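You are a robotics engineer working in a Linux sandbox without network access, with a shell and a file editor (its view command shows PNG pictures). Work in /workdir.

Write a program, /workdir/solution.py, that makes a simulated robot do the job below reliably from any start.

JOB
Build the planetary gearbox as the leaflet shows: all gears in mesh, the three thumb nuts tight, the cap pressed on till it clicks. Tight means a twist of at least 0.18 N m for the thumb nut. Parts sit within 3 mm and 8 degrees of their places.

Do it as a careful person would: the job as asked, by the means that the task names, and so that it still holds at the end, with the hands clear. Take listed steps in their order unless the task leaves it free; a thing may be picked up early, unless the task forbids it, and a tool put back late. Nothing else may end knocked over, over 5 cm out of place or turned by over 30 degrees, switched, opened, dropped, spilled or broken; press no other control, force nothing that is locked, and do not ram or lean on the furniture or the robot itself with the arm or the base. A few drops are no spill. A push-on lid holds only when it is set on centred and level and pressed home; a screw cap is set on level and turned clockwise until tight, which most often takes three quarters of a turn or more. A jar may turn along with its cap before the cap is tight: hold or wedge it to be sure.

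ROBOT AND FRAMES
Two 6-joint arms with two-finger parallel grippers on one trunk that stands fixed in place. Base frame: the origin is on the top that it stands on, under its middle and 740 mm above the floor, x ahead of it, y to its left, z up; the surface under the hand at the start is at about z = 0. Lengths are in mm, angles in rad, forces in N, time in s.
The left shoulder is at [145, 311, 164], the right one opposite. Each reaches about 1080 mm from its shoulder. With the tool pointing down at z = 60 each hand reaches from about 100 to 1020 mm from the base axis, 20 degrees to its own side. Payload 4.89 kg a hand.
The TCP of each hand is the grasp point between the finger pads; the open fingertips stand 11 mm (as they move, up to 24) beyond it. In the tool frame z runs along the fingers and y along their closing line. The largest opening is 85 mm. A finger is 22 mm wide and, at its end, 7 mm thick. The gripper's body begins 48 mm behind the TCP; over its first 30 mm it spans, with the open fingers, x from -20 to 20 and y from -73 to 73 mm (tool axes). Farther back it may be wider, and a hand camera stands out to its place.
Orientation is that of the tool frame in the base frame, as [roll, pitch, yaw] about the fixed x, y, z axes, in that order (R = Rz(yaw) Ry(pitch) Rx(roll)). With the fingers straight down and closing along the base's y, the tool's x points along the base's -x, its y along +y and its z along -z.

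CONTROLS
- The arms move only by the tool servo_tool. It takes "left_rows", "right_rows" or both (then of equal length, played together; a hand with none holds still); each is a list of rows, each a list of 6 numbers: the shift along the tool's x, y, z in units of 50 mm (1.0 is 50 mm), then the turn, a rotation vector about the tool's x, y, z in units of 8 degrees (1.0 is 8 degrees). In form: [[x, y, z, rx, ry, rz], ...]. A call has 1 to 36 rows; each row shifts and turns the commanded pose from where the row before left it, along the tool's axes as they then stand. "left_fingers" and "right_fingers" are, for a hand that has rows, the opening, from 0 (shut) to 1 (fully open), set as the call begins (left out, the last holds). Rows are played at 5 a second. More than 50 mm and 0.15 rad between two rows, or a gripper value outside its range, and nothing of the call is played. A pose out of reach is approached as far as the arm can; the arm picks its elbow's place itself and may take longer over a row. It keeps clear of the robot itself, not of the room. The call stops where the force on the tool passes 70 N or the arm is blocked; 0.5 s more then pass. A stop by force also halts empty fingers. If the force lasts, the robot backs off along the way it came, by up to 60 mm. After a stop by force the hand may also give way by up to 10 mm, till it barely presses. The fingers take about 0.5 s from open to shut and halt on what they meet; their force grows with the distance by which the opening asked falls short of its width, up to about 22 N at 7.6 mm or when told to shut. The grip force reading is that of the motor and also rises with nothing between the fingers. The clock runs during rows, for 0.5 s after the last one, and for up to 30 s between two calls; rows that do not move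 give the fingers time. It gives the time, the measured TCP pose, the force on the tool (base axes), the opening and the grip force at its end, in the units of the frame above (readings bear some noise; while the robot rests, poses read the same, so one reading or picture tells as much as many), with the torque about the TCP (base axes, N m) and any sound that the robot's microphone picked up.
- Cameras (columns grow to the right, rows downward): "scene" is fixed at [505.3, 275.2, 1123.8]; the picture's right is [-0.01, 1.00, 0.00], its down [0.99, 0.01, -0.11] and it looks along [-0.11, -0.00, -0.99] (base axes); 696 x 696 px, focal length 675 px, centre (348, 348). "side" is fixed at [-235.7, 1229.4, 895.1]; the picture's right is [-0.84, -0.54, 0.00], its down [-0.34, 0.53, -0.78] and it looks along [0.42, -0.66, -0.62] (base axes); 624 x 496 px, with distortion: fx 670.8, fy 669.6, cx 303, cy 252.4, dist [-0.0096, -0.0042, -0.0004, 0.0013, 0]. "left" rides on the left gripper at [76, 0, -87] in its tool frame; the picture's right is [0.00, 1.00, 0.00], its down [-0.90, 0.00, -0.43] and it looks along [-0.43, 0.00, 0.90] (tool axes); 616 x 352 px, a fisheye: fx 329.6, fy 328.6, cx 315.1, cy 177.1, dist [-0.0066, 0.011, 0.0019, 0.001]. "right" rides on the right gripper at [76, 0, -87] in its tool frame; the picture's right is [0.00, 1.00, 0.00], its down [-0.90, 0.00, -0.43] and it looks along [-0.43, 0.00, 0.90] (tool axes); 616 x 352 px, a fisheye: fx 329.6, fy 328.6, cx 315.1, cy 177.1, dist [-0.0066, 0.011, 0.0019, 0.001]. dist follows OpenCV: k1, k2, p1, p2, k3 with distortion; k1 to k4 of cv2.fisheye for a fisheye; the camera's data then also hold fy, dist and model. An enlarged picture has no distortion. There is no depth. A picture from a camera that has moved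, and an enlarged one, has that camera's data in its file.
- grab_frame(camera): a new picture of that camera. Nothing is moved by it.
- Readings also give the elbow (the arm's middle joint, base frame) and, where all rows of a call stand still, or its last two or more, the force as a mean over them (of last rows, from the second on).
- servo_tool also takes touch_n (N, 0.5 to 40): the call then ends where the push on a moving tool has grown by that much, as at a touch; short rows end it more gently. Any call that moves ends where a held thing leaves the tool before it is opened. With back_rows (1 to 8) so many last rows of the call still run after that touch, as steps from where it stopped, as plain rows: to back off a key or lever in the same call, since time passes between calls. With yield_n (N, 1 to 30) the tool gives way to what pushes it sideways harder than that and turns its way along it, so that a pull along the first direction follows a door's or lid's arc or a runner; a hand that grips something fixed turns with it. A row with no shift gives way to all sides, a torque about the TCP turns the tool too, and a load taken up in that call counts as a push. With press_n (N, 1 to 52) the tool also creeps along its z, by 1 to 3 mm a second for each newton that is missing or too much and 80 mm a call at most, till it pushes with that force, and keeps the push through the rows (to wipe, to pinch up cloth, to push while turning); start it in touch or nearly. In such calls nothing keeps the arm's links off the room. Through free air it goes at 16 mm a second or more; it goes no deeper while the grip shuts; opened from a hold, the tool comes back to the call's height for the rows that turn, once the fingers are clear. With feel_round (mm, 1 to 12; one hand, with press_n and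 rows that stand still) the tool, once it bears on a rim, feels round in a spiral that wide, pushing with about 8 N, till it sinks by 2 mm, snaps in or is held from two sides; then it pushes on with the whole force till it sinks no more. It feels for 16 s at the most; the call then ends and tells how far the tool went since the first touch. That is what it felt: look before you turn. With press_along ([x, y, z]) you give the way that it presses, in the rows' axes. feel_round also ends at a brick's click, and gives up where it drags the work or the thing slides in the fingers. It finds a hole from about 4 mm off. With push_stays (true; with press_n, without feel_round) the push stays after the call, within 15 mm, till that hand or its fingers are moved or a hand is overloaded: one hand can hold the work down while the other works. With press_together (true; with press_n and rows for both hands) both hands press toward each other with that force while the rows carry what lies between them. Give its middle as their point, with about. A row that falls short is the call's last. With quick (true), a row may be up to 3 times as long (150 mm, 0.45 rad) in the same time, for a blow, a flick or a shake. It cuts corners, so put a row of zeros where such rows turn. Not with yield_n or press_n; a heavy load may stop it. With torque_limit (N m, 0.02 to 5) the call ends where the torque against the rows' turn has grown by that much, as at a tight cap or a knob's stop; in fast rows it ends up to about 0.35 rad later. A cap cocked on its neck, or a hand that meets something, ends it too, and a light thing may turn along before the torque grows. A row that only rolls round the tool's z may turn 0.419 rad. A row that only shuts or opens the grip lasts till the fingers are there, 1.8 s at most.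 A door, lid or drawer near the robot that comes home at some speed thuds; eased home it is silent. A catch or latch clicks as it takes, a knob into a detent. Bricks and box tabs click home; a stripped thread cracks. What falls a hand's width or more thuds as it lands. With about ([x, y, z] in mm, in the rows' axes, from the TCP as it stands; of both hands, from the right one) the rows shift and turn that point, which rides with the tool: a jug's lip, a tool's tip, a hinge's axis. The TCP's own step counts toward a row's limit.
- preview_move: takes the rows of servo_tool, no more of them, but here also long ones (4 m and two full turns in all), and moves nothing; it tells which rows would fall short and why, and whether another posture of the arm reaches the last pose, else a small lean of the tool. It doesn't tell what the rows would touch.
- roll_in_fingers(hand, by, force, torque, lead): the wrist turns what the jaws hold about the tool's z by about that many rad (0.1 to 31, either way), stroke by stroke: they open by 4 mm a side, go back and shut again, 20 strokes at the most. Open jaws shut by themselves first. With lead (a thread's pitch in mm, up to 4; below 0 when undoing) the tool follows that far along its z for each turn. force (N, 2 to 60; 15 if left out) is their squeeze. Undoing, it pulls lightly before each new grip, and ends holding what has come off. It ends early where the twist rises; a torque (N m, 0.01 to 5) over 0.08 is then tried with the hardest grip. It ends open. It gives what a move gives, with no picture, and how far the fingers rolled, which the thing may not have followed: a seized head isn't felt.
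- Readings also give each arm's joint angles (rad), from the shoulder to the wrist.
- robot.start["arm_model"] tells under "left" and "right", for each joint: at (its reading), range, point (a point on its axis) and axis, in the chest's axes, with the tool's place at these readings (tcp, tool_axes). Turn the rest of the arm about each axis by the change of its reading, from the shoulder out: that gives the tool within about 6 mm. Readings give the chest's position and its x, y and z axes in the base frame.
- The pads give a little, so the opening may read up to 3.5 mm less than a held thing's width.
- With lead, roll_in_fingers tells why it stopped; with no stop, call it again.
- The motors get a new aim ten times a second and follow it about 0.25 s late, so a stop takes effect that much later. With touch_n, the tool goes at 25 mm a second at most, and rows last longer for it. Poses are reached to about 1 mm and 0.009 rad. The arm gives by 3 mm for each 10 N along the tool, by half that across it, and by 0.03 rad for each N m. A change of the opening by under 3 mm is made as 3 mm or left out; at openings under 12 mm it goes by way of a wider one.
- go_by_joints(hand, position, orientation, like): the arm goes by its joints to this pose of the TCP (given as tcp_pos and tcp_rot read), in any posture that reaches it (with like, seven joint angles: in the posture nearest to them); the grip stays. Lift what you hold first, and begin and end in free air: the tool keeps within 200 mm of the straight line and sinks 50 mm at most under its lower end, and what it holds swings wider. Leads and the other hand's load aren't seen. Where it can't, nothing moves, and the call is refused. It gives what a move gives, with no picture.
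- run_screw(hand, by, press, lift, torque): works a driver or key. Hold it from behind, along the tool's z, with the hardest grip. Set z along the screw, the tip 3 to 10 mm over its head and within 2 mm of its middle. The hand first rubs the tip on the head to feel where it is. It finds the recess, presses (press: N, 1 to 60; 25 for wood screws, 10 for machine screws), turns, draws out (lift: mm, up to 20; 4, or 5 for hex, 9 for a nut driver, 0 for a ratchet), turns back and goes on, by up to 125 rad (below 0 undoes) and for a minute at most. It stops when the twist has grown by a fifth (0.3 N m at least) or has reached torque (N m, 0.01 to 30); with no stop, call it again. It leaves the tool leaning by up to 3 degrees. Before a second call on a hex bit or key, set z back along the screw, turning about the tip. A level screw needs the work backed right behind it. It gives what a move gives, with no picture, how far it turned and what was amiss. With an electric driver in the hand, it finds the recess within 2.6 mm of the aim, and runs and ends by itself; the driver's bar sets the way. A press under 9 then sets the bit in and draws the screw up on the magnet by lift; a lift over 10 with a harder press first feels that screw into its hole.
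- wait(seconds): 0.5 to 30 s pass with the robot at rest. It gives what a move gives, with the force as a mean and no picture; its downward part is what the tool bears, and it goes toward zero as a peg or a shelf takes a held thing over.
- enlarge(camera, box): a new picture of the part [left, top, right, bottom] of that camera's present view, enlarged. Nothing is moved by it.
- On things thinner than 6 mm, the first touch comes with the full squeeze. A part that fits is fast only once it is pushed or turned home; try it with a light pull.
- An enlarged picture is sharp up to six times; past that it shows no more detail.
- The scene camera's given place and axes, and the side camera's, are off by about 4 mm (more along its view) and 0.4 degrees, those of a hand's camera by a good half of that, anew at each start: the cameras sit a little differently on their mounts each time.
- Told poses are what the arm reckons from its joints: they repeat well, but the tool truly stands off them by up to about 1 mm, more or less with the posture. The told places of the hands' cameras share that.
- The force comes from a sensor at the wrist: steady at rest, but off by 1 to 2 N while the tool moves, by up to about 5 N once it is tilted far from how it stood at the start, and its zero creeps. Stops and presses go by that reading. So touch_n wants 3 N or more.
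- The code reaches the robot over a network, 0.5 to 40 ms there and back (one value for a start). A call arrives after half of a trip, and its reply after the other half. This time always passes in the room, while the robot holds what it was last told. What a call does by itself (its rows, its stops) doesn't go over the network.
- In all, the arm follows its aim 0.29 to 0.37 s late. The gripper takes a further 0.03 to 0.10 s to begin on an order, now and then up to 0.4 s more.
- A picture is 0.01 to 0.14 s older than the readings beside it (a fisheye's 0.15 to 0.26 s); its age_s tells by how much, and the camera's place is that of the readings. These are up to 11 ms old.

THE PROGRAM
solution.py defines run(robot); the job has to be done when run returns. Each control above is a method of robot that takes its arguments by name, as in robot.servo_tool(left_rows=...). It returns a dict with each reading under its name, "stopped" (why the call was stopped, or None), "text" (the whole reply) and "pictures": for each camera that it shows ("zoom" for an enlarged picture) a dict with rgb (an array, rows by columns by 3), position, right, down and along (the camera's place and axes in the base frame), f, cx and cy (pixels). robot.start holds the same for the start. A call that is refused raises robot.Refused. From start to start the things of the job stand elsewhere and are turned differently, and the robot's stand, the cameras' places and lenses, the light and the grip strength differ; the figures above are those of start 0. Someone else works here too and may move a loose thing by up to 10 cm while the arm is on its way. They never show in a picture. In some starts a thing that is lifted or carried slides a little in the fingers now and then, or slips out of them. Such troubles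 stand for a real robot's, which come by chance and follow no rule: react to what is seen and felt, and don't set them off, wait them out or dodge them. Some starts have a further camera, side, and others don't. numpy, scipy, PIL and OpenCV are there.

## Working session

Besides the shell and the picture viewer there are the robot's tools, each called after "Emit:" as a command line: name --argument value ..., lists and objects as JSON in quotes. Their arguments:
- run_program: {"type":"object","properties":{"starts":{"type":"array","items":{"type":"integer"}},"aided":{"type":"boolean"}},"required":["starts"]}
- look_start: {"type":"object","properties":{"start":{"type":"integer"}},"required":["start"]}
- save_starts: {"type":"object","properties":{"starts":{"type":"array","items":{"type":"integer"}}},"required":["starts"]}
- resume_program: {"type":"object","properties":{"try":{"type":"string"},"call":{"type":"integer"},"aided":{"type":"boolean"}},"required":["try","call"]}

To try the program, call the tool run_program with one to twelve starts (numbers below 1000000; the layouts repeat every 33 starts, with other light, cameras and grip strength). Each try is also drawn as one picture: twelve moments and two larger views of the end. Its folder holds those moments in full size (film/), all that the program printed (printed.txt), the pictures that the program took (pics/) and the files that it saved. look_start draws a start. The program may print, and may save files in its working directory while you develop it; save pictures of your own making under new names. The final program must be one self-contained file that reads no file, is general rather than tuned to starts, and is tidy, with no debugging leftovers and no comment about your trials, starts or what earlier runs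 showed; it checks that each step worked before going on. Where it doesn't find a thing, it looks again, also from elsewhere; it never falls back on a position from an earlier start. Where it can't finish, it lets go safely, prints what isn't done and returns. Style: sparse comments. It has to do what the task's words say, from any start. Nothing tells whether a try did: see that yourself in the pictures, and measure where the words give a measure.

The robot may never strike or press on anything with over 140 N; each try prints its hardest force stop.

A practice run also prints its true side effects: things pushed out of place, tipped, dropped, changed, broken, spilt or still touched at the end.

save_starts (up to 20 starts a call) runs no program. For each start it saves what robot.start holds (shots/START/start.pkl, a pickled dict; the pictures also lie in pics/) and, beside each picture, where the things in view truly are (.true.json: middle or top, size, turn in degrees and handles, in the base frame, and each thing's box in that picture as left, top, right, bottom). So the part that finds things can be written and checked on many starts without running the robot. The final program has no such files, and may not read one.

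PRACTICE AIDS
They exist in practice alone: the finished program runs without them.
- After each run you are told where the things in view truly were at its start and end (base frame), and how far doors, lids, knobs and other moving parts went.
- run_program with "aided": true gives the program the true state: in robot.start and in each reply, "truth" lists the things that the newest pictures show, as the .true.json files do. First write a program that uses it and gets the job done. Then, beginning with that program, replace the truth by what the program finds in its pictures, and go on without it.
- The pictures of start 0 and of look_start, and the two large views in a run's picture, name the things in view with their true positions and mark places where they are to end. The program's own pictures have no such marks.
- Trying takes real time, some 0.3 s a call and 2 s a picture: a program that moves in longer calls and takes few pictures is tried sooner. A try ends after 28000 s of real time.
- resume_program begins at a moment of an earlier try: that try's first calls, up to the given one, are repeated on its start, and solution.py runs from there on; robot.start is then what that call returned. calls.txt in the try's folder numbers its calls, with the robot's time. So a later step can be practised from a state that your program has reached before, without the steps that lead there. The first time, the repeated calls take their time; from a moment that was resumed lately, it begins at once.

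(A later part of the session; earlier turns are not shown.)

View /workdir/runs/030_start104/film.png

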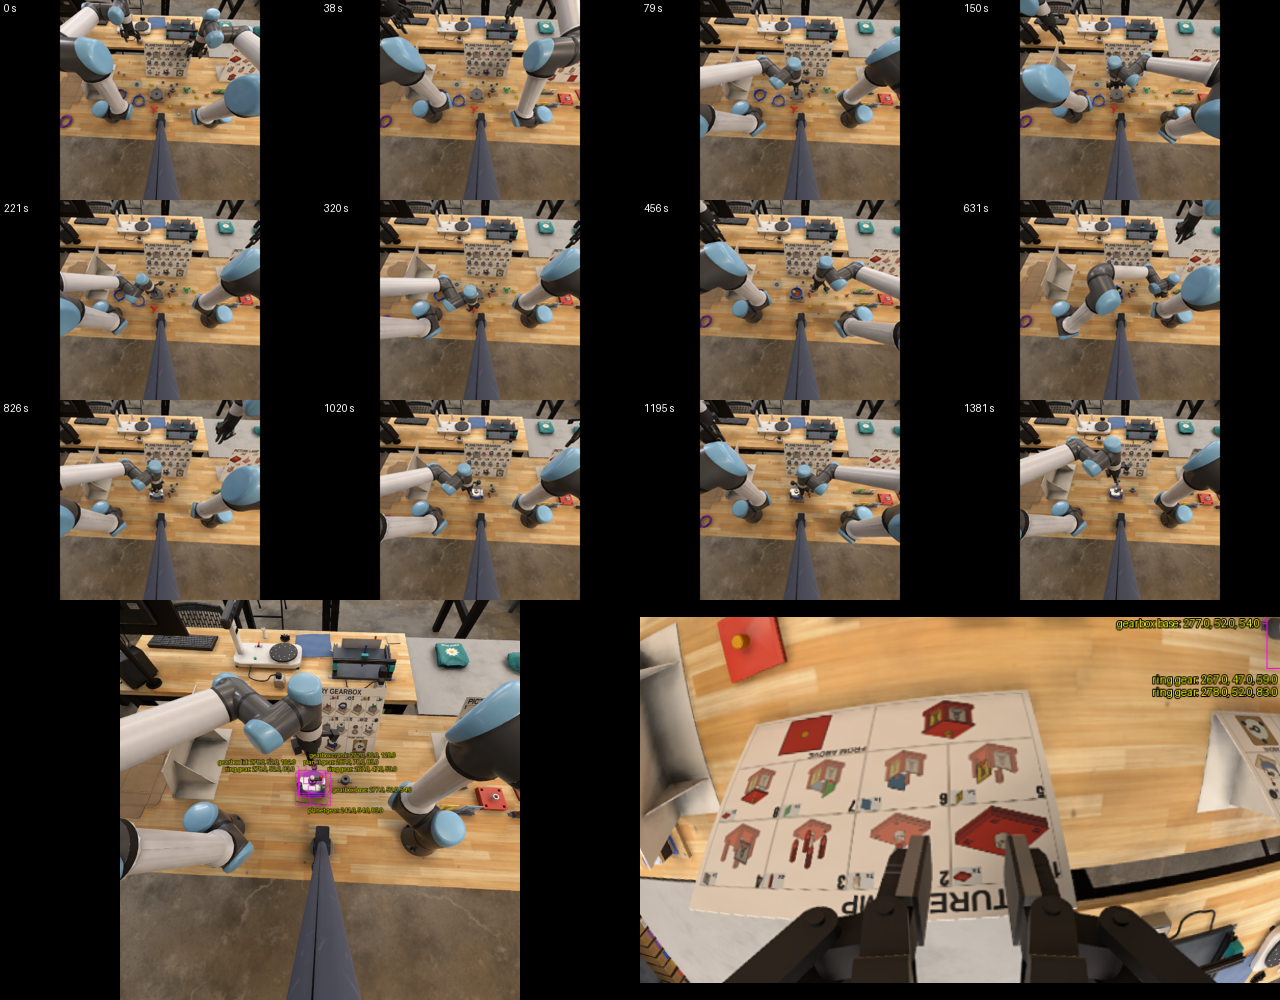

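```bash
cd /workdir && cat src/e_reach.py src/f_arm.py src/h_cell.py
```

```text
# ---------------------------------------------------------------- where the arms can go

def tip_length(opening):
    return float(np.interp(opening, [0, 20, 40, 55, 70, 85], [23.7, 23.9, 22.4, 20.1, 16.4, 10.9]))


def hand_boxes(opening):
    """The gripper and its camera as boxes (low corner, high corner) in the tool frame; fingers first."""
    a, t = opening / 2, tip_length(opening)
    finger = [((-11, a, t - 38), (11, a + 7, t)), ((-7.5, a, t - 44), (7.5, a + 14, t - 6.5)),
              ((-13.5, a, t - 60), (13.5, a + 35, t - 44)), ((-19, 0.8 * a, t - 75), (19, 0.7 * a + 47, t - 58))]
    mirrored = [((x0, -y1, z0), (x1, -y0, z1)) for (x0, y0, z0), (x1, y1, z1) in finger]
    knuckle = 64 + 0.22 * a
    return np.array([*finger, *mirrored, ((-20, -knuckle, -90), (20, knuckle, t - 73)),
                     ((-55, -25, -125), (0, 25, -83)), ((0, -25, -125), (98, 25, -83))], float)


def corners_of(boxes):
    return np.array([corner for box in boxes for corner in itertools.product(*box.T)])


def box_gap(poses, boxes, balls):
    """For each tool pose, the least distance of the boxes from the balls (x, y, z, radius)."""
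    if not balls.size:
        return np.full(len(poses), 1e3)
    local = ((balls[..., :3] - poses[:, None, :3, 3]) @ poses[:, :3, :3]).astype('f4')
    least = np.inf
    for low, high in boxes.astype('f4'):
        x, y, z = np.moveaxis(np.maximum(low - local, local - high), -1, 0)
        outside = np.sqrt(x.clip(0) ** 2 + y.clip(0) ** 2 + z.clip(0) ** 2)
        least = np.minimum(least, outside + np.maximum(np.maximum(x, y), z).clip(None, 0))
    return (least - balls[..., 3]).min(1)


def ball_gap(a, b):
    if not b.size:
        return np.full(len(a), 1e3)
    p, q = a[..., :3], b[..., :3]
    square = (p * p).sum(-1)[..., None] + (q * q).sum(-1)[..., None, :] - 2 * p @ np.swapaxes(q, -1, -2)
    return (np.sqrt(square.clip(0)) - a[..., 3:] - b[..., None, :, 3]).min((1, 2))


def capsule(a, b, radius, count):
    a, b = np.broadcast_arrays(np.asarray(a, float), b)
    centres = np.linspace(a, b, count, axis=-2)
    return np.concatenate([centres, np.full((*centres.shape[:-1], 1), radius)], -1)


MAST = np.vstack([capsule((0, 0, 0), (0, 0, 25), 56, 2), capsule((0, 0, 94), (-80, 0, 94), 28, 4),
                  capsule((-30, 0, 100), (-115, 0, 840), 25, 24), capsule((-120, -40, 850), (-120, 40, 850), 70, 2)])


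class Posture:
    """The arm's links, as balls, for a batch of tool poses."""

    def __init__(self, foot, poses):
        side = -np.sign(foot[1])
        tool_x, tool_z, tcp = poses[:, :3, 0], poses[:, :3, 2], poses[:, :3, 3]
        wrist = tcp - 242 * tool_z
        offset = (wrist - foot).T
        self.heading = heading(offset) - side * np.arcsin(134 / np.hypot(*offset[:2]).clip(134))
        ahead, left = polar(1, self.heading), polar(1, self.heading + np.pi / 2)
        axis = unit(np.cross(tool_z, left))
        inward, hip, knee = side * left, foot + 164 * UP, wrist - 100 * axis
        out, rise = ((knee - hip) * ahead).sum(1), knee[:, 2] - hip[2]
        span = np.hypot(out, rise)
        lean = np.arctan2(out, rise) - np.arccos(((425 ** 2 - 392 ** 2 + span ** 2) / (850 * span)).clip(-1, 1))
        elbow = hip + 425 * (ahead * np.sin(lean)[:, None] + UP * np.cos(lean)[:, None])
        self.roll = np.arctan2((np.cross(axis, tool_x) * tool_z).sum(1), -(axis * tool_x).sum(1))
        self.joint_room = np.minimum.reduce([812 - span, span - 122, (172 * DEG - abs(self.roll)) * 200,
                                             (0.97 - abs((tool_z * left).sum(1))) * 300, np.hypot(*offset[:2]) - 190,
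                                             (130 * DEG - abs(self.heading)) * 200])
        self.upper = np.concatenate([
            capsule(foot + 0 * ahead, foot + 30 * UP, 82, 2), capsule(foot + 70 * UP + 0 * ahead, hip + 18 * UP, 73, 4),
            capsule(hip + 50 * inward, hip + 148 * inward, 72, 4),
            capsule(hip + 138 * inward, elbow + 138 * inward, 57, 11)], 1)
        self.middle = np.concatenate([
            capsule(elbow + 7 * inward, elbow + 158 * inward, 68, 5),
            capsule(elbow + 7 * inward, knee - 127 * inward, 42, 10)], 1)
        self.lower = np.concatenate([
            capsule(knee - 148 * inward, knee, 44, 6), capsule(knee - 20 * axis, wrist, 44, 5),
            capsule(wrist - 20 * tool_z, tcp - 115 * tool_z, 41, 6)], 1)
        self.balls = np.concatenate([self.upper, self.middle, self.lower], 1)
        self.hand = capsule(tcp - 20 * tool_z, tcp - 90 * tool_z + 25 * tool_x, 80, 2)
        self.poses = poses

    def own_gap(self, boxes):
        return np.minimum(ball_gap(self.lower, self.upper) - 20, box_gap(self.poses, boxes, self.upper) - 7)

    def gap(self, boxes, balls):
        return np.minimum(ball_gap(self.balls[:, 6:], balls), box_gap(self.poses, boxes, balls))


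# ---------------------------------------------------------------- one arm

class Trouble(Exception):
    """A step did not work as planned."""


class NoWay(Trouble):
    """A move was given up before it began."""


class BadHold(Trouble):
    """The load has to be put down and taken anew."""


class Hopeless(Exception):
    """The job cannot be finished."""


GIVE = 0.3  # mm per newton along the tool, half of that across it


def eased(count):
    t = np.arange(1, count + 1) / count
    return t - 0.6 * np.sin(2 * np.pi * t) / (2 * np.pi)


def straight(a, b, step=28.0, pace=eased):
    shift, spin = b[:3, 3] - a[:3, 3], rotvec(b[:3, :3] @ a[:3, :3].T)
    count = int(max(np.linalg.norm(shift) / step, np.linalg.norm(spin) / 0.09)) + 1
    return [frame(a[:3, 3] + t * shift, turn(t * spin) @ a[:3, :3]) for t in pace(count)]


def even(count):
    return np.arange(1, count + 1) / count


def lean_of(T):
    """The shortest turn that takes a downward tool to the slant of T."""
    axis = np.cross(-UP, T[:3, 2])
    return unit(axis) * np.arctan2(np.linalg.norm(axis), -T[2, 2])


class Arm:
    def __init__(self, robot, name):
        self.robot, self.name, self.sounds = robot, name, ''
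        self.foot = np.array(robot.start['arm_model'][name]['point'][0]) * [1, 1, 0]
        self.side = np.sign(self.foot[1])
        self.read(robot.start)
        self.goal, self.agreed, self.opening = self.pose, 3, 85.0
        self.lens = robot.start['pictures'][name]
        self.camera_place = apply(inverse(self.pose), self.lens['position'])
        self.camera_axes = View(self.lens).axes @ self.pose[:3, :3]
        self.mount, self.calibrated, self.wood = np.zeros(6), False, None
        self.load, self.hold, self.gripped, self.unloaded = None, np.eye(4), 0.0, 0.0

    def read(self, reply):
        def get(key):
            return reply[f'{self.name}_{key}']
        self.pose = frame(get('tcp_pos'), Rotation.from_euler('xyz', get('tcp_rot')).as_matrix())
        self.width, self.force, self.torque = get('width'), np.array(get('force')), np.array(get('ft_torque'))
        self.text = reply['text']
        self.sounds += ''.join(line for line in self.text.splitlines() if line.startswith('heard'))
        self.stopped = reply['stopped'] or ('out of reach' if 'as far as the arm can' in self.text else None)

    def posture(self, poses=None):
        return Posture(self.foot, np.reshape(self.pose if poses is None else poses, (-1, 4, 4)))

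    def lost_load(self):
        return self.load is not None and self.width < 2

    def boxes(self):
        """The room that the hand and its load take, in the tool frame."""
        boxes = hand_boxes(max(self.opening, self.width))
        if self.load:
            cloud = apply(self.hold, self.load.shape.cloud)
            boxes = np.vstack([boxes, [[cloud.min(0), cloud.max(0)]]])
        return boxes

    def rows(self, path):
        steps = [inverse(a) @ b for a, b in itertools.pairwise([self.goal, *path])]
        return {f'{self.name}_rows': [np.r_[s[:3, 3] / 50, rotvec(s) / (8 * DEG)].tolist() for s in steps]}

    def can_follow(self, path):
        reply = self.robot.preview_move(**self.rows(path[::-1][::len(path) // 36 + 1][::-1]))
        return 'fall short' not in reply['text']

    def play(self, path, opening=None, rest=0, **options):
        """Follows the poses; tells whether it got to the end."""
        path = [*path, *[path[-1]] * rest]
        if opening is not None:
            self.opening = opening
            options[f'{self.name}_fingers'] = opening / 85
        for first in range(0, len(path), 36):
            part = path[first:first + 36]
            self.read(self.robot.servo_tool(**self.rows(part), **options))
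            log('  play', self.name, len(part), options, self.pose[:3, 3], 'err', self.pose[:3, 3] - part[-1][:3, 3], 'F', self.force, 'w', self.width, self.stopped or '', extra(self.text))  # dev
            if self.stopped:
                self.goal = self.pose if 'now the measured' in self.text else self.nearest_on([self.goal, *part])
                break
            self.goal = part[-1]
        self.follow_reading()
        return not self.stopped

    def nearest_on(self, path):
        poses = [T for a, b in itertools.pairwise(path) for T in straight(a, b, 0.25, even)]
        return min(poses, key=lambda T: np.linalg.norm((T - self.pose) * [40, 40, 40, 1]))

    def follow_reading(self):
        """Rows count from the commanded pose, which is not told: estimate it from the readings."""
        shift, spin = self.pose[:3, 3] - self.goal[:3, 3], rotvec(self.pose[:3, :3] @ self.goal[:3, :3].T)
        if np.linalg.norm(self.force) < 4:
            astray = np.linalg.norm(shift) > 3 or np.linalg.norm(spin) > 1.5 * DEG
            self.agreed = 1 if astray else min(self.agreed + 1, 8)
            self.goal = frame(self.goal[:3, 3] + shift / self.agreed, turn(spin / self.agreed) @ self.goal[:3, :3])
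        if self.load:
            self.load.pose = self.pose @ self.hold

    def move(self, target, step=28.0, **options):
        return self.play(straight(self.goal, target, step, even if step < 10 else eased), **options)

    def press(self, path, force):
        """Follows the poses while the tool creeps along its axis so as to push with this force."""
        done = self.play(path, press_n=force)
        ahead, off = self.pose[:3, 2], (self.pose - self.goal)[:3, 3] - GIVE * self.force
        self.goal, self.agreed = shifted(self.goal, ahead * (ahead @ off)), 1
        return done

    def sweep(self, a, b):
        """A straight move on which the last joint turns evenly, and so never crosses its end."""
        leans = lean_of(a), lean_of(b)
        yaws = np.array([yaw_of(turn(-lean) @ T[:3, :3]) for lean, T in zip(leans, (a, b))])
        rolls = wrap(yaws - np.pi - self.posture([a, b]).heading)
        count = int(np.linalg.norm(b[:3, 3] - a[:3, 3]) / 30) + 1
        while True:
            t = np.r_[0, eased(count)]
            places = a[:3, 3] + np.outer(t, b[:3, 3] - a[:3, 3])
            slants = [frame(p, turn(leans[0] + k * (leans[1] - leans[0]))) for p, k in zip(places, t)]
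            yaws = np.pi + self.posture(slants @ downward()).heading + rolls[0] + t * (rolls[1] - rolls[0])
            path = np.array([T @ downward(yaw=yaw) for T, yaw in zip(slants, yaws)])
            fastest = np.linalg.norm(np.diff(path[:, :3, :3], axis=0), axis=(1, 2)).max() / np.sqrt(2)
            if fastest < 0.145 or count > 150:
                return list(path[1:])
            count = int(count * fastest / 0.14) + 1

    def look(self, point, radius):
        """An enlarged picture of what lies within radius of the point."""
        ray = self.camera_axes @ (apply(inverse(self.pose), point) - self.camera_place)
        off_axis = np.arctan2(np.hypot(*ray[:2]), ray[2])
        half = self.lens['f'] * np.arctan(radius / np.linalg.norm(ray))
        middle = [self.lens['cx'], self.lens['cy']] + self.lens['f'] * off_axis * unit(ray[:2])
        return self.picture(middle, half, ray[2])

    def look_round(self):
        return self.picture([self.lens['cx'], self.lens['cy'] - 110], 270)

    def picture(self, middle, half, depth=np.inf):
        picture = enlarged(self.robot, self.name, middle, half, depth)
        tool = frame(self.pose[:3, 3], turn(rotvec(View(picture).axes.T @ self.camera_axes)))
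        view = View(picture, *self.camera_at(tool, self.mount))
        view.screens.append(functools.partial(boxes_hide, hand_boxes(self.width)[:-1], inverse(tool)))
        self.wood = view.wood_hue() if self.wood is None else self.wood
        view.tool, view.wood = tool, self.wood
        return view

    def camera_at(self, tool, mount):
        return apply(tool, self.camera_place + mount[:3]), self.camera_axes @ turn(mount[3:] * DEG) @ tool[:3, :3].T


def enlarged(robot, camera, middle, half, depth):
    """A picture of a square of the camera's view, with at most 5.5 pixels to the mm at that depth."""
    rows, columns = robot.start['pictures'][camera]['rgb'].shape[:2]
    half = np.clip(half + max(6 - middle[1], middle[1] + 6 - rows, 0) * 1.3, 10, columns / 2 - 1)
    u, v = np.clip(middle, [half + 1, 6], [columns - half - 1, rows - 6])
    tall = min(0.8 * half, v - 1, rows - v - 1)
    box = [float(side) for side in (u - half, v - tall, u + half, v + tall)]
    picture = robot.enlarge(camera=camera, box=box)['pictures']['zoom']
    k = min(1.0, 5.5 * depth / picture['f'])
    return {**picture, **{key: k * picture[key] for key in ('f', 'cx', 'cy')},
            'rgb': cv2.resize(picture['rgb'], None, fx=k, fy=k, interpolation=cv2.INTER_AREA)}


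def boxes_hide(boxes, to_tool, P, eye):
    P, eye = apply(to_tool, P), apply(to_tool, eye)
    ray = (P - eye)[:, None]
    with np.errstate(divide='ignore', invalid='ignore'):
        a, b = (boxes[:, 0] - 0.8 - eye) / ray, (boxes[:, 1] + 0.8 - eye) / ray
    enter, leave = np.minimum(a, b).max(2), np.maximum(a, b).min(2)
    return ((enter < leave) & (enter > 0) & (enter < 1)).any(1)


# ---------------------------------------------------------------- the work cell

KIT = {'base': 1, 'bearing': 2, 'output carrier': 1, 'middle carrier': 1, 'ring': 2, 'planet': 6, 'sun': 1,
       'lid': 1, 'nut': 3, 'crank': 1, 'cap': 1}
HIGH = 420
DETOURS = polar(np.array([[110], [260]]), np.arange(8) * np.pi / 4).reshape(-1, 3)
LOOKOUTS = [(690, 170, 300), (320, 140, 270), (430, 400, 270), (560, 520, 270)]
MORE_LOOKOUTS = [(320, 370, 180), (400, 720, 250), (130, 110, 220), (640, 330, 300), (480, 0, 180)]


def squeeze(gap, wanted):
    """0 while there is room to spare, 1 at contact."""
    return np.clip(1 - gap / wanted, 0, None) ** 2


def as_balls(P):
    return np.c_[P, np.zeros(len(P))]


class Cell:
    """Both arms, the cameras and what is known of the bench."""

    def __init__(self, robot):
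        self.robot = robot
        self.arms = [Arm(robot, 'left'), Arm(robot, 'right')]
        self.cameras = [FixedCamera(robot, name) for name in ('scene', 'side') if name in robot.start['pictures']]
        self.things, self.strangers, self.last_seen, self.leeway = [], [], {}, 0.0
        self.clutter, self.surveyed = Clutter([arm.foot for arm in self.arms]), False

    def other(self, arm):
        return self.arms[arm is self.arms[0]]

    def named(self, name, fitted=None):
        return [thing for thing in self.things if thing.name == name and fitted in (None, thing.fitted)]

    def missing(self):
        return [name for name, count in KIT.items() if len(self.named(name)) < count]

    def lose(self, thing):
        self.things.remove(thing)
        self.last_seen[thing.name] = thing.middle

    def strain(self, arm, poses, boxes, wanted=15, spared=None, beside=None):
        """How near each pose comes to a limit or an obstacle; the other arm counts where it stands if beside."""
        posture, other = arm.posture(poses), self.other(arm).posture()
        robot = np.vstack([MAST, other.balls[0], other.hand[0]] if beside else [MAST, other.balls[0, :6]])
        total = squeeze(posture.joint_room, 20) + squeeze(posture.own_gap(boxes), 25)
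        total += squeeze(posture.gap(boxes, robot) + 5, 30)
        poses, places = posture.poses, posture.poses[:, :3, 3]
        corners = corners_of(boxes) @ poses[:, :3, :3].transpose(0, 2, 1) + places[:, None]
        links = posture.balls[:, 6:]
        total += squeeze(self.clutter.gap(corners).min(1) + 8, 40) + squeeze(corners[..., 2].min(1), 1)
        total += squeeze((self.clutter.gap(links[..., :3]) - links[..., 3]).min(1) + 12, 30)
        total += squeeze(self.clutter.gap(links[:, :5, :3] * [1, 1, 0]).min(1), 25)
        gaps = np.full(len(poses), 1e3)
        for thing in self.things:
            if thing is not spared and thing is not arm.load:
                near = np.linalg.norm(places - thing.middle, axis=1) < thing.size + 140
                gaps[near] = np.minimum(gaps[near], box_gap(poses[near], boxes, as_balls(thing.bulk)))
        tall = [thing.cloud[thing.cloud[:, 2] > 85] for thing in self.things if thing is not arm.load]
        tall = as_balls(np.vstack([np.zeros((0, 3)), *tall])[::2])
        total += squeeze(ball_gap(links[:, :4], tall) + 4, 15) + squeeze(ball_gap(posture.lower[:, :11], tall), 25)
        total += squeeze((links[..., 2] - links[..., 3]).min(1) - 30, 30)
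        return total + squeeze(gaps, wanted)

    def route(self, arm, target, beside=False):
        """The cheapest way to the target, as (strain on the way, poses)."""
        start, boxes = arm.goal, arm.boxes()
        at_ends = self.strain(arm, [start, target], boxes, beside=beside)

        def avoidable(path):
            far = np.linalg.norm(np.array(path)[:, None, :3, 3] - [start[:3, 3], target[:3, 3]], axis=2)
            unavoidable = (at_ends * np.clip(1.4 - far / 250, 0, 1)).max(1)
            return (self.strain(arm, path, boxes, beside=beside) - unavoidable).max().clip(0)

        def length(corners):
            return np.linalg.norm(np.diff(np.array(corners)[:, :3, 3], axis=0), axis=1).sum()
        level, leaning = max(start[2, 3], target[2, 3]), max(start[2, 2], target[2, 2]) > -0.98
        ways = [[start, target]]
        for z, backward in itertools.product({level, level + 50, max(level, 330), max(level, HIGH)}, {False, leaning}):
            a, b = (at_height(shifted(T, backward * (T[2, 3] - z) * T[:3, 2]), z) for T in (start, target))
            direct = arm.sweep(a, b)
            halfway = direct[len(direct) // 2]
            ways.append([start, a, b, target])
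            wide = arm.foot + polar(560, (heading(a[:3, 3] - arm.foot) + heading(b[:3, 3] - arm.foot)) / 2, z)
            for shift in [wide - halfway[:3, 3], *DETOURS]:
                via = shifted(halfway, shift)
                swing = np.diff(arm.posture([halfway, via]).heading)[0]
                ways.append([start, a, turned_about(via, via[:3, 3], UP * swing), b, target])
        best = (np.inf, np.inf, None)
        for corners in sorted(ways, key=length):
            if length(corners) / 1500 >= best[0]:
                break
            path = [T for a, b in itertools.pairwise(corners) if not np.allclose(a, b) for T in arm.sweep(a, b)]
            extra = avoidable(path or [target])
            best = min(best, (extra + length(corners) / 1500, extra, path or [target]), key=lambda way: way[0])
        return best[1:]

    def travel(self, arm, target, then=(), opening=None):
        """Goes to the target, with the other arm clear of the way and of the poses that follow."""
        if opening is not None:
            arm.opening = opening
        extra, path = self.route(arm, target)
        log('travel', arm.name, target[:3, 3], 'yaw', yaw_of(target) / DEG, 'extra', extra, len(path))  # dev
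        if extra > 0.4 + self.leeway:
            raise NoWay(f'the {arm.name} arm has no clear way')
        self.make_room(arm, [*path[::2], target, *then])
        if not arm.play(path, opening, rest=2) or np.linalg.norm(arm.pose[:3, 3] - target[:3, 3]) > 6:
            raise Trouble(f'the {arm.name} arm did not get there: {arm.stopped}')

    def make_room(self, arm, poses):
        other, work, boxes = self.other(arm), arm.posture(poses), arm.boxes()

        def crowding(pose):
            posture = other.posture(pose)
            return squeeze(work.gap(boxes, np.vstack([posture.balls[0, 6:], posture.hand[0]])).min() + 5, 40)
        best = (crowding(other.goal), None)
        if best[0] < 0.1:
            return
        roll = wrap(yaw_of(other.goal) - other.posture().heading[0] - np.pi).clip(-1.6, 1.6)
        parks = []
        for r, bearing in itertools.product((470, 600), other.side * np.radians(np.arange(-30, 120, 12))):
            place = other.foot + polar(r, bearing, 390)
            park = downward(place, other.posture(downward(place)).heading[0] + np.pi + roll)
            cost = crowding(park) + self.strain(other, park, other.boxes())[0]
            parks.append((cost + 0.05 * abs(other.side * bearing - 0.3), park))
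        for cost, park in sorted(parks, key=lambda choice: choice[0])[:8]:
            if cost < best[0]:
                extra, path = self.route(other, park, beside=True)
                best = min(best, (cost + 2 * extra, path), key=lambda choice: choice[0])
        log('park', other.name, best[0], None if best[1] is None else best[1][-1][:3, 3])  # dev
        if best[0] > 0.6 + self.leeway:
            raise NoWay(f'the {other.name} arm cannot make room')
        if best[1] and not other.play(best[1]):
            raise Trouble(f'the {other.name} arm could not make room: {other.stopped}')

    def scan(self, camera):
        """Takes a wide picture and brings the list of things up to date with it."""
        view = camera.look_round()
        keep('wide ' + camera.name, view)  # dev
        self.clutter.carve(view)
        for thing in [t for t in self.things if not t.fitted and t not in [arm.load for arm in self.arms]]:
            bare = view.share('wood', thing.cloud) - view.share('grey', thing.cloud)
            if camera in self.arms and min(view.shows(thing.cloud).mean(), bare) > 0.9:
                log('gone', thing.name, thing.place)  # dev
                self.lose(thing)
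                self.examine(camera, thing.middle, thing.size, [thing.name])
        for point, radius, colour, names in patches(view):
            tried = sum(flat_gap(point, place) < 20 and names == guess for place, guess in self.strangers)
            if tried < 2 and not any(thing.explains(view, point, colour) for thing in self.things):
                self.examine(camera, point, radius, names)

    def examine(self, camera, point, radius, names):
        size = max(SHAPES[name].radius for name in names)
        view = camera.look(point, max(radius, size) * 1.15 + 14)
        results = [(*recognise(name, view, point, 8 + radius / 2, self.surveyed and name in self.missing()), name)
                   for name in names]
        score, pose, name = max(results, key=lambda result: result[0])
        log('examine', keep('examine', view, point=point, radius=radius, names=names, pose=pose, kind=name), camera.name, point, [(r[2], round(r[0], 2)) for r in results], pose[:3, 3], yaw_of(pose) / DEG)  # dev
        if score < least_score(name):
            self.strangers.append((point, names))
        elif all(flat_gap(twin.place, pose[:3, 3]) > twin.shape.radius + 10 for twin in self.named(name)):
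            self.things.append(Thing(name, pose))
            self.clutter.clear(self.things[-1].middle, self.things[-1].size + 18)

    def survey(self):
        for arm in self.arms:
            arm.move(at_height(arm.goal, HIGH))
        for arm in sorted(self.arms, key=lambda arm: -arm.side * arm.pose[1, 3]):
            arm.play(arm.sweep(arm.goal, self.lookout(arm, *LOOKOUTS[-1])))
        for arm in self.arms:
            for spot in LOOKOUTS:
                arm.play(arm.sweep(arm.goal, self.lookout(arm, *spot)), rest=2)
                self.scan(arm)
        for camera in self.cameras:
            camera.align(self.named('base') + self.named('ring') + self.named('middle carrier') + self.named('sun'))
        self.scan(self.cameras[0])
        self.surveyed = True
        self.look_beyond()
        self.hunt(lambda: not self.missing())

    @staticmethod
    def lookout(arm, x, y, yaw):
        return downward((x, arm.side * y, HIGH), arm.side * yaw * DEG)

    def hunt(self, found):
        """Looks from one place after another until found() holds."""
        for spot, arm in itertools.product(MORE_LOOKOUTS + LOOKOUTS, self.arms):
            self.strangers.clear()
            for camera in self.cameras:
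                if not found():
                    self.scan(camera)
            if found():
                return
            if self.visit(arm, self.lookout(arm, *spot)):
                self.scan(arm)

    def visit(self, arm, target):
        """Goes to the target if that is easy; tells whether it did."""
        if self.strain(arm, target, arm.boxes())[0] < 0.3:
            with contextlib.suppress(NoWay):
                self.travel(arm, target)
                return True
        return False

    def look_beyond(self):
        """Looks from outside at the room that is needed and not yet known to be free."""
        def look_from(arm, pose):
            if self.visit(arm, pose):
                view = arm.look_round()
                keep('wide beyond', view)  # dev
                self.clutter.carve(view)
        for arm, spot in itertools.product(self.arms, MORE_LOOKOUTS[:2]):
            look_from(arm, self.lookout(arm, *spot))
        sides = np.arange(12) * 30 * DEG
        for thing in sorted(self.things, key=lambda thing: self.clutter.gap(thing.place[None])[0]):
            gaps = self.clutter.gap(thing.place + polar(70, sides, 200))
            if gaps.min() < 10:
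                side, arm = sides[gaps.argmin()], self.arms[int(thing.place[1] < 0)]
                look_from(arm, downward(thing.place + polar(190, side, HIGH), side + np.pi))

    def calibrate(self, arm):
        """Finds how the hand camera sits on its mount by looking at the base from several sides."""
        base = self.named('base')[0]
        ahead, views = arm.posture(downward(base.place)).heading[0], []
        for roll, z, lean in [(-140, 160, (0, 0)), (-90, 170, (20, 0)), (-45, 240, (0, 0)), (0, 170, (0, 18)),
                              (45, 170, (-20, 0)), (90, 170, (0, -12)), (140, 160, (0, 0))]:
            pose = downward((*base.place[:2], z), ahead + np.pi - arm.side * roll * DEG)
            pose = turned_about(pose, base.middle + 30 * UP, pose[:3, :2] @ np.radians(lean))
            pose = min((pose, shifted(pose, 70 * UP)), key=lambda T: self.strain(arm, T, arm.boxes())[0].round(1))
            if self.strain(arm, pose, arm.boxes())[0] < 0.4:
                self.travel(arm, pose, opening=85)
                views.append(arm.look(base.middle + 10 * UP, 88))
                keep('calib', views[-1], pose=base.pose, kind='base')  # dev
        for span in (20, 2):
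            self.solve_mount(arm, base, views, span)
        base.pose, arm.calibrated = square_with_board(base.pose, views), True

    def solve_mount(self, arm, base, views, span):
        """Sets the camera's mount and the base's pose so that the views agree."""
        keys = np.vstack([polar(50, np.arange(9) * 40 * DEG, 45), polar(60, POSTS, 108)])
        turns, fits = [upright(yaw=k * 2 * DEG) for k in range(-2, 3)], []
        for view in views:
            guesses = [search(base.shape, view, shifted(base.pose, z * UP) @ turns, span)[0][1] for z in (-5, 0, 5)]
            fits.append(max((fit(base.shape, view, T, (4, 4, 4, 0.6, 0.6, 2)) for T in [base.pose, *guesses]),
                            key=lambda result: result[1]))
        least = max(0.3, np.median([score for _, score in fits] or 0) - 0.15)
        sights = [(view, view.project(apply(T, keys))) for view, (T, score) in zip(views, fits) if score > least]
        if len(sights) < 3:
            self.things.remove(base)
            raise Trouble('the base is not where it was seen')

        def errors(x):
            for view in views:
                view.eye, view.axes = arm.camera_at(view.tool, x[:6])
            points = apply(upright(x[6:9], x[9]), keys)
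            misses = [(view.project(points) - uv).ravel() / view.scale(base.middle) for view, uv in sights]
            return np.r_[np.concatenate(misses) / 0.3, x[:3] / 3, x[3:6] / 0.3, x[8] / 0.4]
        solved = least_squares(errors, np.r_[arm.mount, base.place, yaw_of(base.pose)], loss='soft_l1')
        arm.mount, base.pose = solved.x[:6], upright(solved.x[6:9], solved.x[9])
        log('mount', arm.name, solved.x, 'scores', np.array([score for _, score in fits]), 'rms', 0.3 * solved.fun[:-7].reshape(len(sights), -1).std(1))  # dev
```

```bash
cd /workdir && awk '/=== STEP 11/,/=== STEP 12/' runs/030_start114/log.txt | cut -c1-260 | head -70
```

```text
 1233 === STEP 11 sun call 341
 1233 fetch sun left [ 118.69 -190.22   -0.  ] cost 0.19 unavoidable 0.06 tilt 0.0
 1233 travel left [ 118.69 -190.22  108.82] yaw 1.74 extra 0.0 47
 1233 park right 0.8 [ 579.62 -120.    390.  ]
 1233 TROUBLE the right arm cannot make room
 1233 fetch sun left [ 118.69 -190.22   -0.  ] cost 0.19 unavoidable 0.06 tilt 0.0
 1233 travel left [ 118.69 -190.22  108.82] yaw 91.74 extra 0.0 30
 1234 park right 0.58 [ 467.03 -655.    390.  ]
 1236   play right 4 {} [ 466.8 -655.2  391.2] err [-0.23 -0.2   1.2 ] F [-0.2  0.6  0. ] w 19.6  
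 1243   play left 32 {'left_fingers': 0.28941176470588237} [ 123.  -181.7  111.1] err [4.31 8.52 2.28] F [-0.5  0.4 -0.2] w 25.6 out of reach left hand out of reach, approached as far as the arm can: row 29 (row 29: the arm would meet the other arm; short by 4
 1243 TROUBLE the left arm did not get there: out of reach
 1247   play left 12 {} [ 123.  -181.8  200.4] err [ 0.21 -0.32  0.4 ] F [-0.4 -0.3 -0.5] w 25.6  
 1247 fetch sun left [ 118.69 -190.22   -0.  ] cost 0.19 unavoidable 0.06 tilt 0.0
 1247 travel left [ 118.69 -190.22  108.82] yaw -178.26 extra 0.0 18
 1247 park right 0.87 [ 505.89 -821.48  390.  ]
 1247 TROUBLE the right arm cannot make room
 1247 fetch sun left [ 118.69 -190.22   -0.  ] cost 0.19 unavoidable 0.06 tilt 0.0
 1247 travel left [ 118.69 -190.22  108.82] yaw -88.26 extra 0.0 36
 1249 park right 2.11 [ 505.89 -821.48  390.  ]
 1249 TROUBLE the right arm cannot make room
 1249 fetch sun left [ 118.69 -190.22   -0.  ] cost 0.44 unavoidable 0.06 tilt 0.0
 1249 travel left [ 118.69 -190.22  108.82] yaw 121.74 extra 0.0 6
 1250 park right 0.47 None
 1253   play left 8 {'left_fingers': 0.28941176470588237} [ 120.7 -186.8  150.4] err [ 2.01  3.42 41.58] F [-0.2  0.   0.1] w 25.6 out of reach left hand out of reach, approached as far as the arm can: row 4 (row 4: the arm would meet the other arm; short by 1
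 1253 TROUBLE the left arm did not get there: out of reach
 1254   play left 8 {} [ 121.3 -186.7  200.4] err [ 0.72 -0.36  0.4 ] F [ 0.  -0.4 -0.9] w 25.6  
 1255 fetch sun left [ 118.69 -190.22   -0.  ] cost 0.44 unavoidable 0.06 tilt 0.0
 1255 travel left [ 118.69 -190.22  108.82] yaw -148.26 extra 0.0 21
 1255 park right 0.85 [ 505.89 -821.48  390.  ]
 1255 TROUBLE the right arm cannot make room
 1255 fetch sun left [ 118.69 -190.22   -0.  ] cost 0.44 unavoidable 0.06 tilt 0.0
 1255 travel left [ 118.69 -190.22  108.82] yaw 31.74 extra 0.0 16
 1255 park right 0.87 [ 505.89 -821.48  390.  ]
 1255 TROUBLE the right arm cannot make room
 1255 fetch sun left [ 118.69 -190.22   -0.  ] cost 0.44 unavoidable 0.06 tilt 0.0
 1255 travel left [ 118.69 -190.22  108.82] yaw -58.26 extra 0.0 34
 1258 park right 2.16 [ 505.89 -821.48  390.  ]
 1258 TROUBLE the right arm cannot make room
 1258 fetch sun left [ 118.69 -190.22   -0.  ] cost 0.68 unavoidable 0.06 tilt 0.0
 1258 travel left [ 118.69 -190.22  108.82] yaw 151.74 extra 0.0 8
 1258 park right 0.42 None
 1263   play left 10 {'left_fingers': 0.28941176470588237} [ 120.4 -188.4  159.9] err [ 1.71  1.82 51.08] F [-0.1  0.1  0.1] w 25.6 out of reach left hand out of reach, approached as far as the arm can: row 4 (row 4: the arm would meet the other arm; short by 
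 1263 TROUBLE the left arm did not get there: out of reach
 1265   play left 7 {} [ 120.  -188.1  200.8] err [0.12 0.01 0.8 ] F [-0.3  0.2 -0.7] w 25.6  
 1265 fetch sun left [ 118.69 -190.22   -0.  ] cost 0.68 unavoidable 0.06 tilt 0.0
 1265 travel left [ 118.69 -190.22  108.82] yaw -28.26 extra 0.0 32
 1265 park right 1.11 None
 1265 TROUBLE the right arm cannot make room
 1265 fetch sun left [ 118.69 -190.22   -0.  ] cost 0.68 unavoidable 0.06 tilt 0.0
 1265 travel left [ 118.69 -190.22  108.82] yaw 61.74 extra 0.0 14
 1265 park right 0.5 None
 1268   play left 16 {'left_fingers': 0.28941176470588237} [ 119.9 -188.9  160.6] err [ 1.21  1.32 51.78] F [-0.4 -0.7  0.1] w 25.6 out of reach left hand out of reach, approached as far as the arm can: row 7 (row 7: the arm would meet the other arm; short by 
 1268 TROUBLE the left arm did not get there: out of reach
 1271   play left 7 {} [ 119.9 -189.   200.7] err [0.46 0.01 0.7 ] F [-0.1 -0.6 -0.6] w 25.6  
 1271 fetch sun left [ 118.69 -190.22   -0.  ] cost 0.68 unavoidable 0.06 tilt 0.0
 1271 travel left [ 118.69 -190.22  108.82] yaw -118.26 extra 0.0 29
 1271 park right 0.86 [ 505.89 -821.48  390.  ]
 1274   play right 6 {} [ 505.9 -822.1  390.6] err [ 0.01 -0.62  0.6 ] F [-0.2  0.8 -0.3] w 19.6  
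 1281   play left 31 {'left_fingers': 0.28941176470588237} [ 119.4 -190.2  109.1] err [0.71 0.02 0.28] F [-0.5  0.2 -0.1] w 25.6  
 1285 locate 154 sun 0.67 0.66 moved [0.3  4.56 0.18] free z 0.57 tilt 0.05 [ 118.99 -185.66    0.18] 2.12
 1288   play left 8 {'touch_n': 6} [ 119.4 -185.4   89.7] err [0.41 0.26 0.7 ] F [-0.1 -0.2  0.2] w 25.6  
 1291 locate 155 sun 0.67 0.67 moved [-0.18  0.25  0.2 ] free z 0.83 tilt 0.09 [ 118.81 -185.41    0.38] 2.14
 1294   play left 14 {'touch_n': 6} [ 118.6 -185.6   46.4] err [-0.21 -0.19  0.2 ] F [-0.8 -0.3  0.3] w 25.6  
 1296   play left 4 {'left_fingers': 0.0} [ 118.7 -185.6   46.5] err [-0.09 -0.16  0.28] F [-0.3 -0.4  0.6] w 11.6  
 1300   play left 9 {} [ 118.7 -185.4  121.5] err [-0.08  0.06  0.24] F [-0.7  0.  -0.9] w 11.6  
 1303 hold 156 sun 0.62 0.62 [ 0.3   0.03 -0.01  0.06 -0.06 -0.18] [ 0.31  0.02 -0.03  0.07 -0.06 -0.15]
 1304 travel left [273.53 144.41 177.09] yaw 37.0 extra 0.0 43
 1315   play left 36 {} [261.  115.8 177.7] err [0.91 0.04 0.61] F [-0.4 -0.6 -0.2] w 11.6  
 1319   play left 9 {} [275.2 143.9 177.5] err [ 1.67 -0.51  0.41] F [-0.4 -0.4 -0.2] w 11.6  
 1322 hold 157 sun 0.58 0.59 [ 0.09 -0.   -0.07 -0.08  0.08  0.03] [ 0.29  0.01 -0.39 -0.11 -0.07 -0.01]
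```

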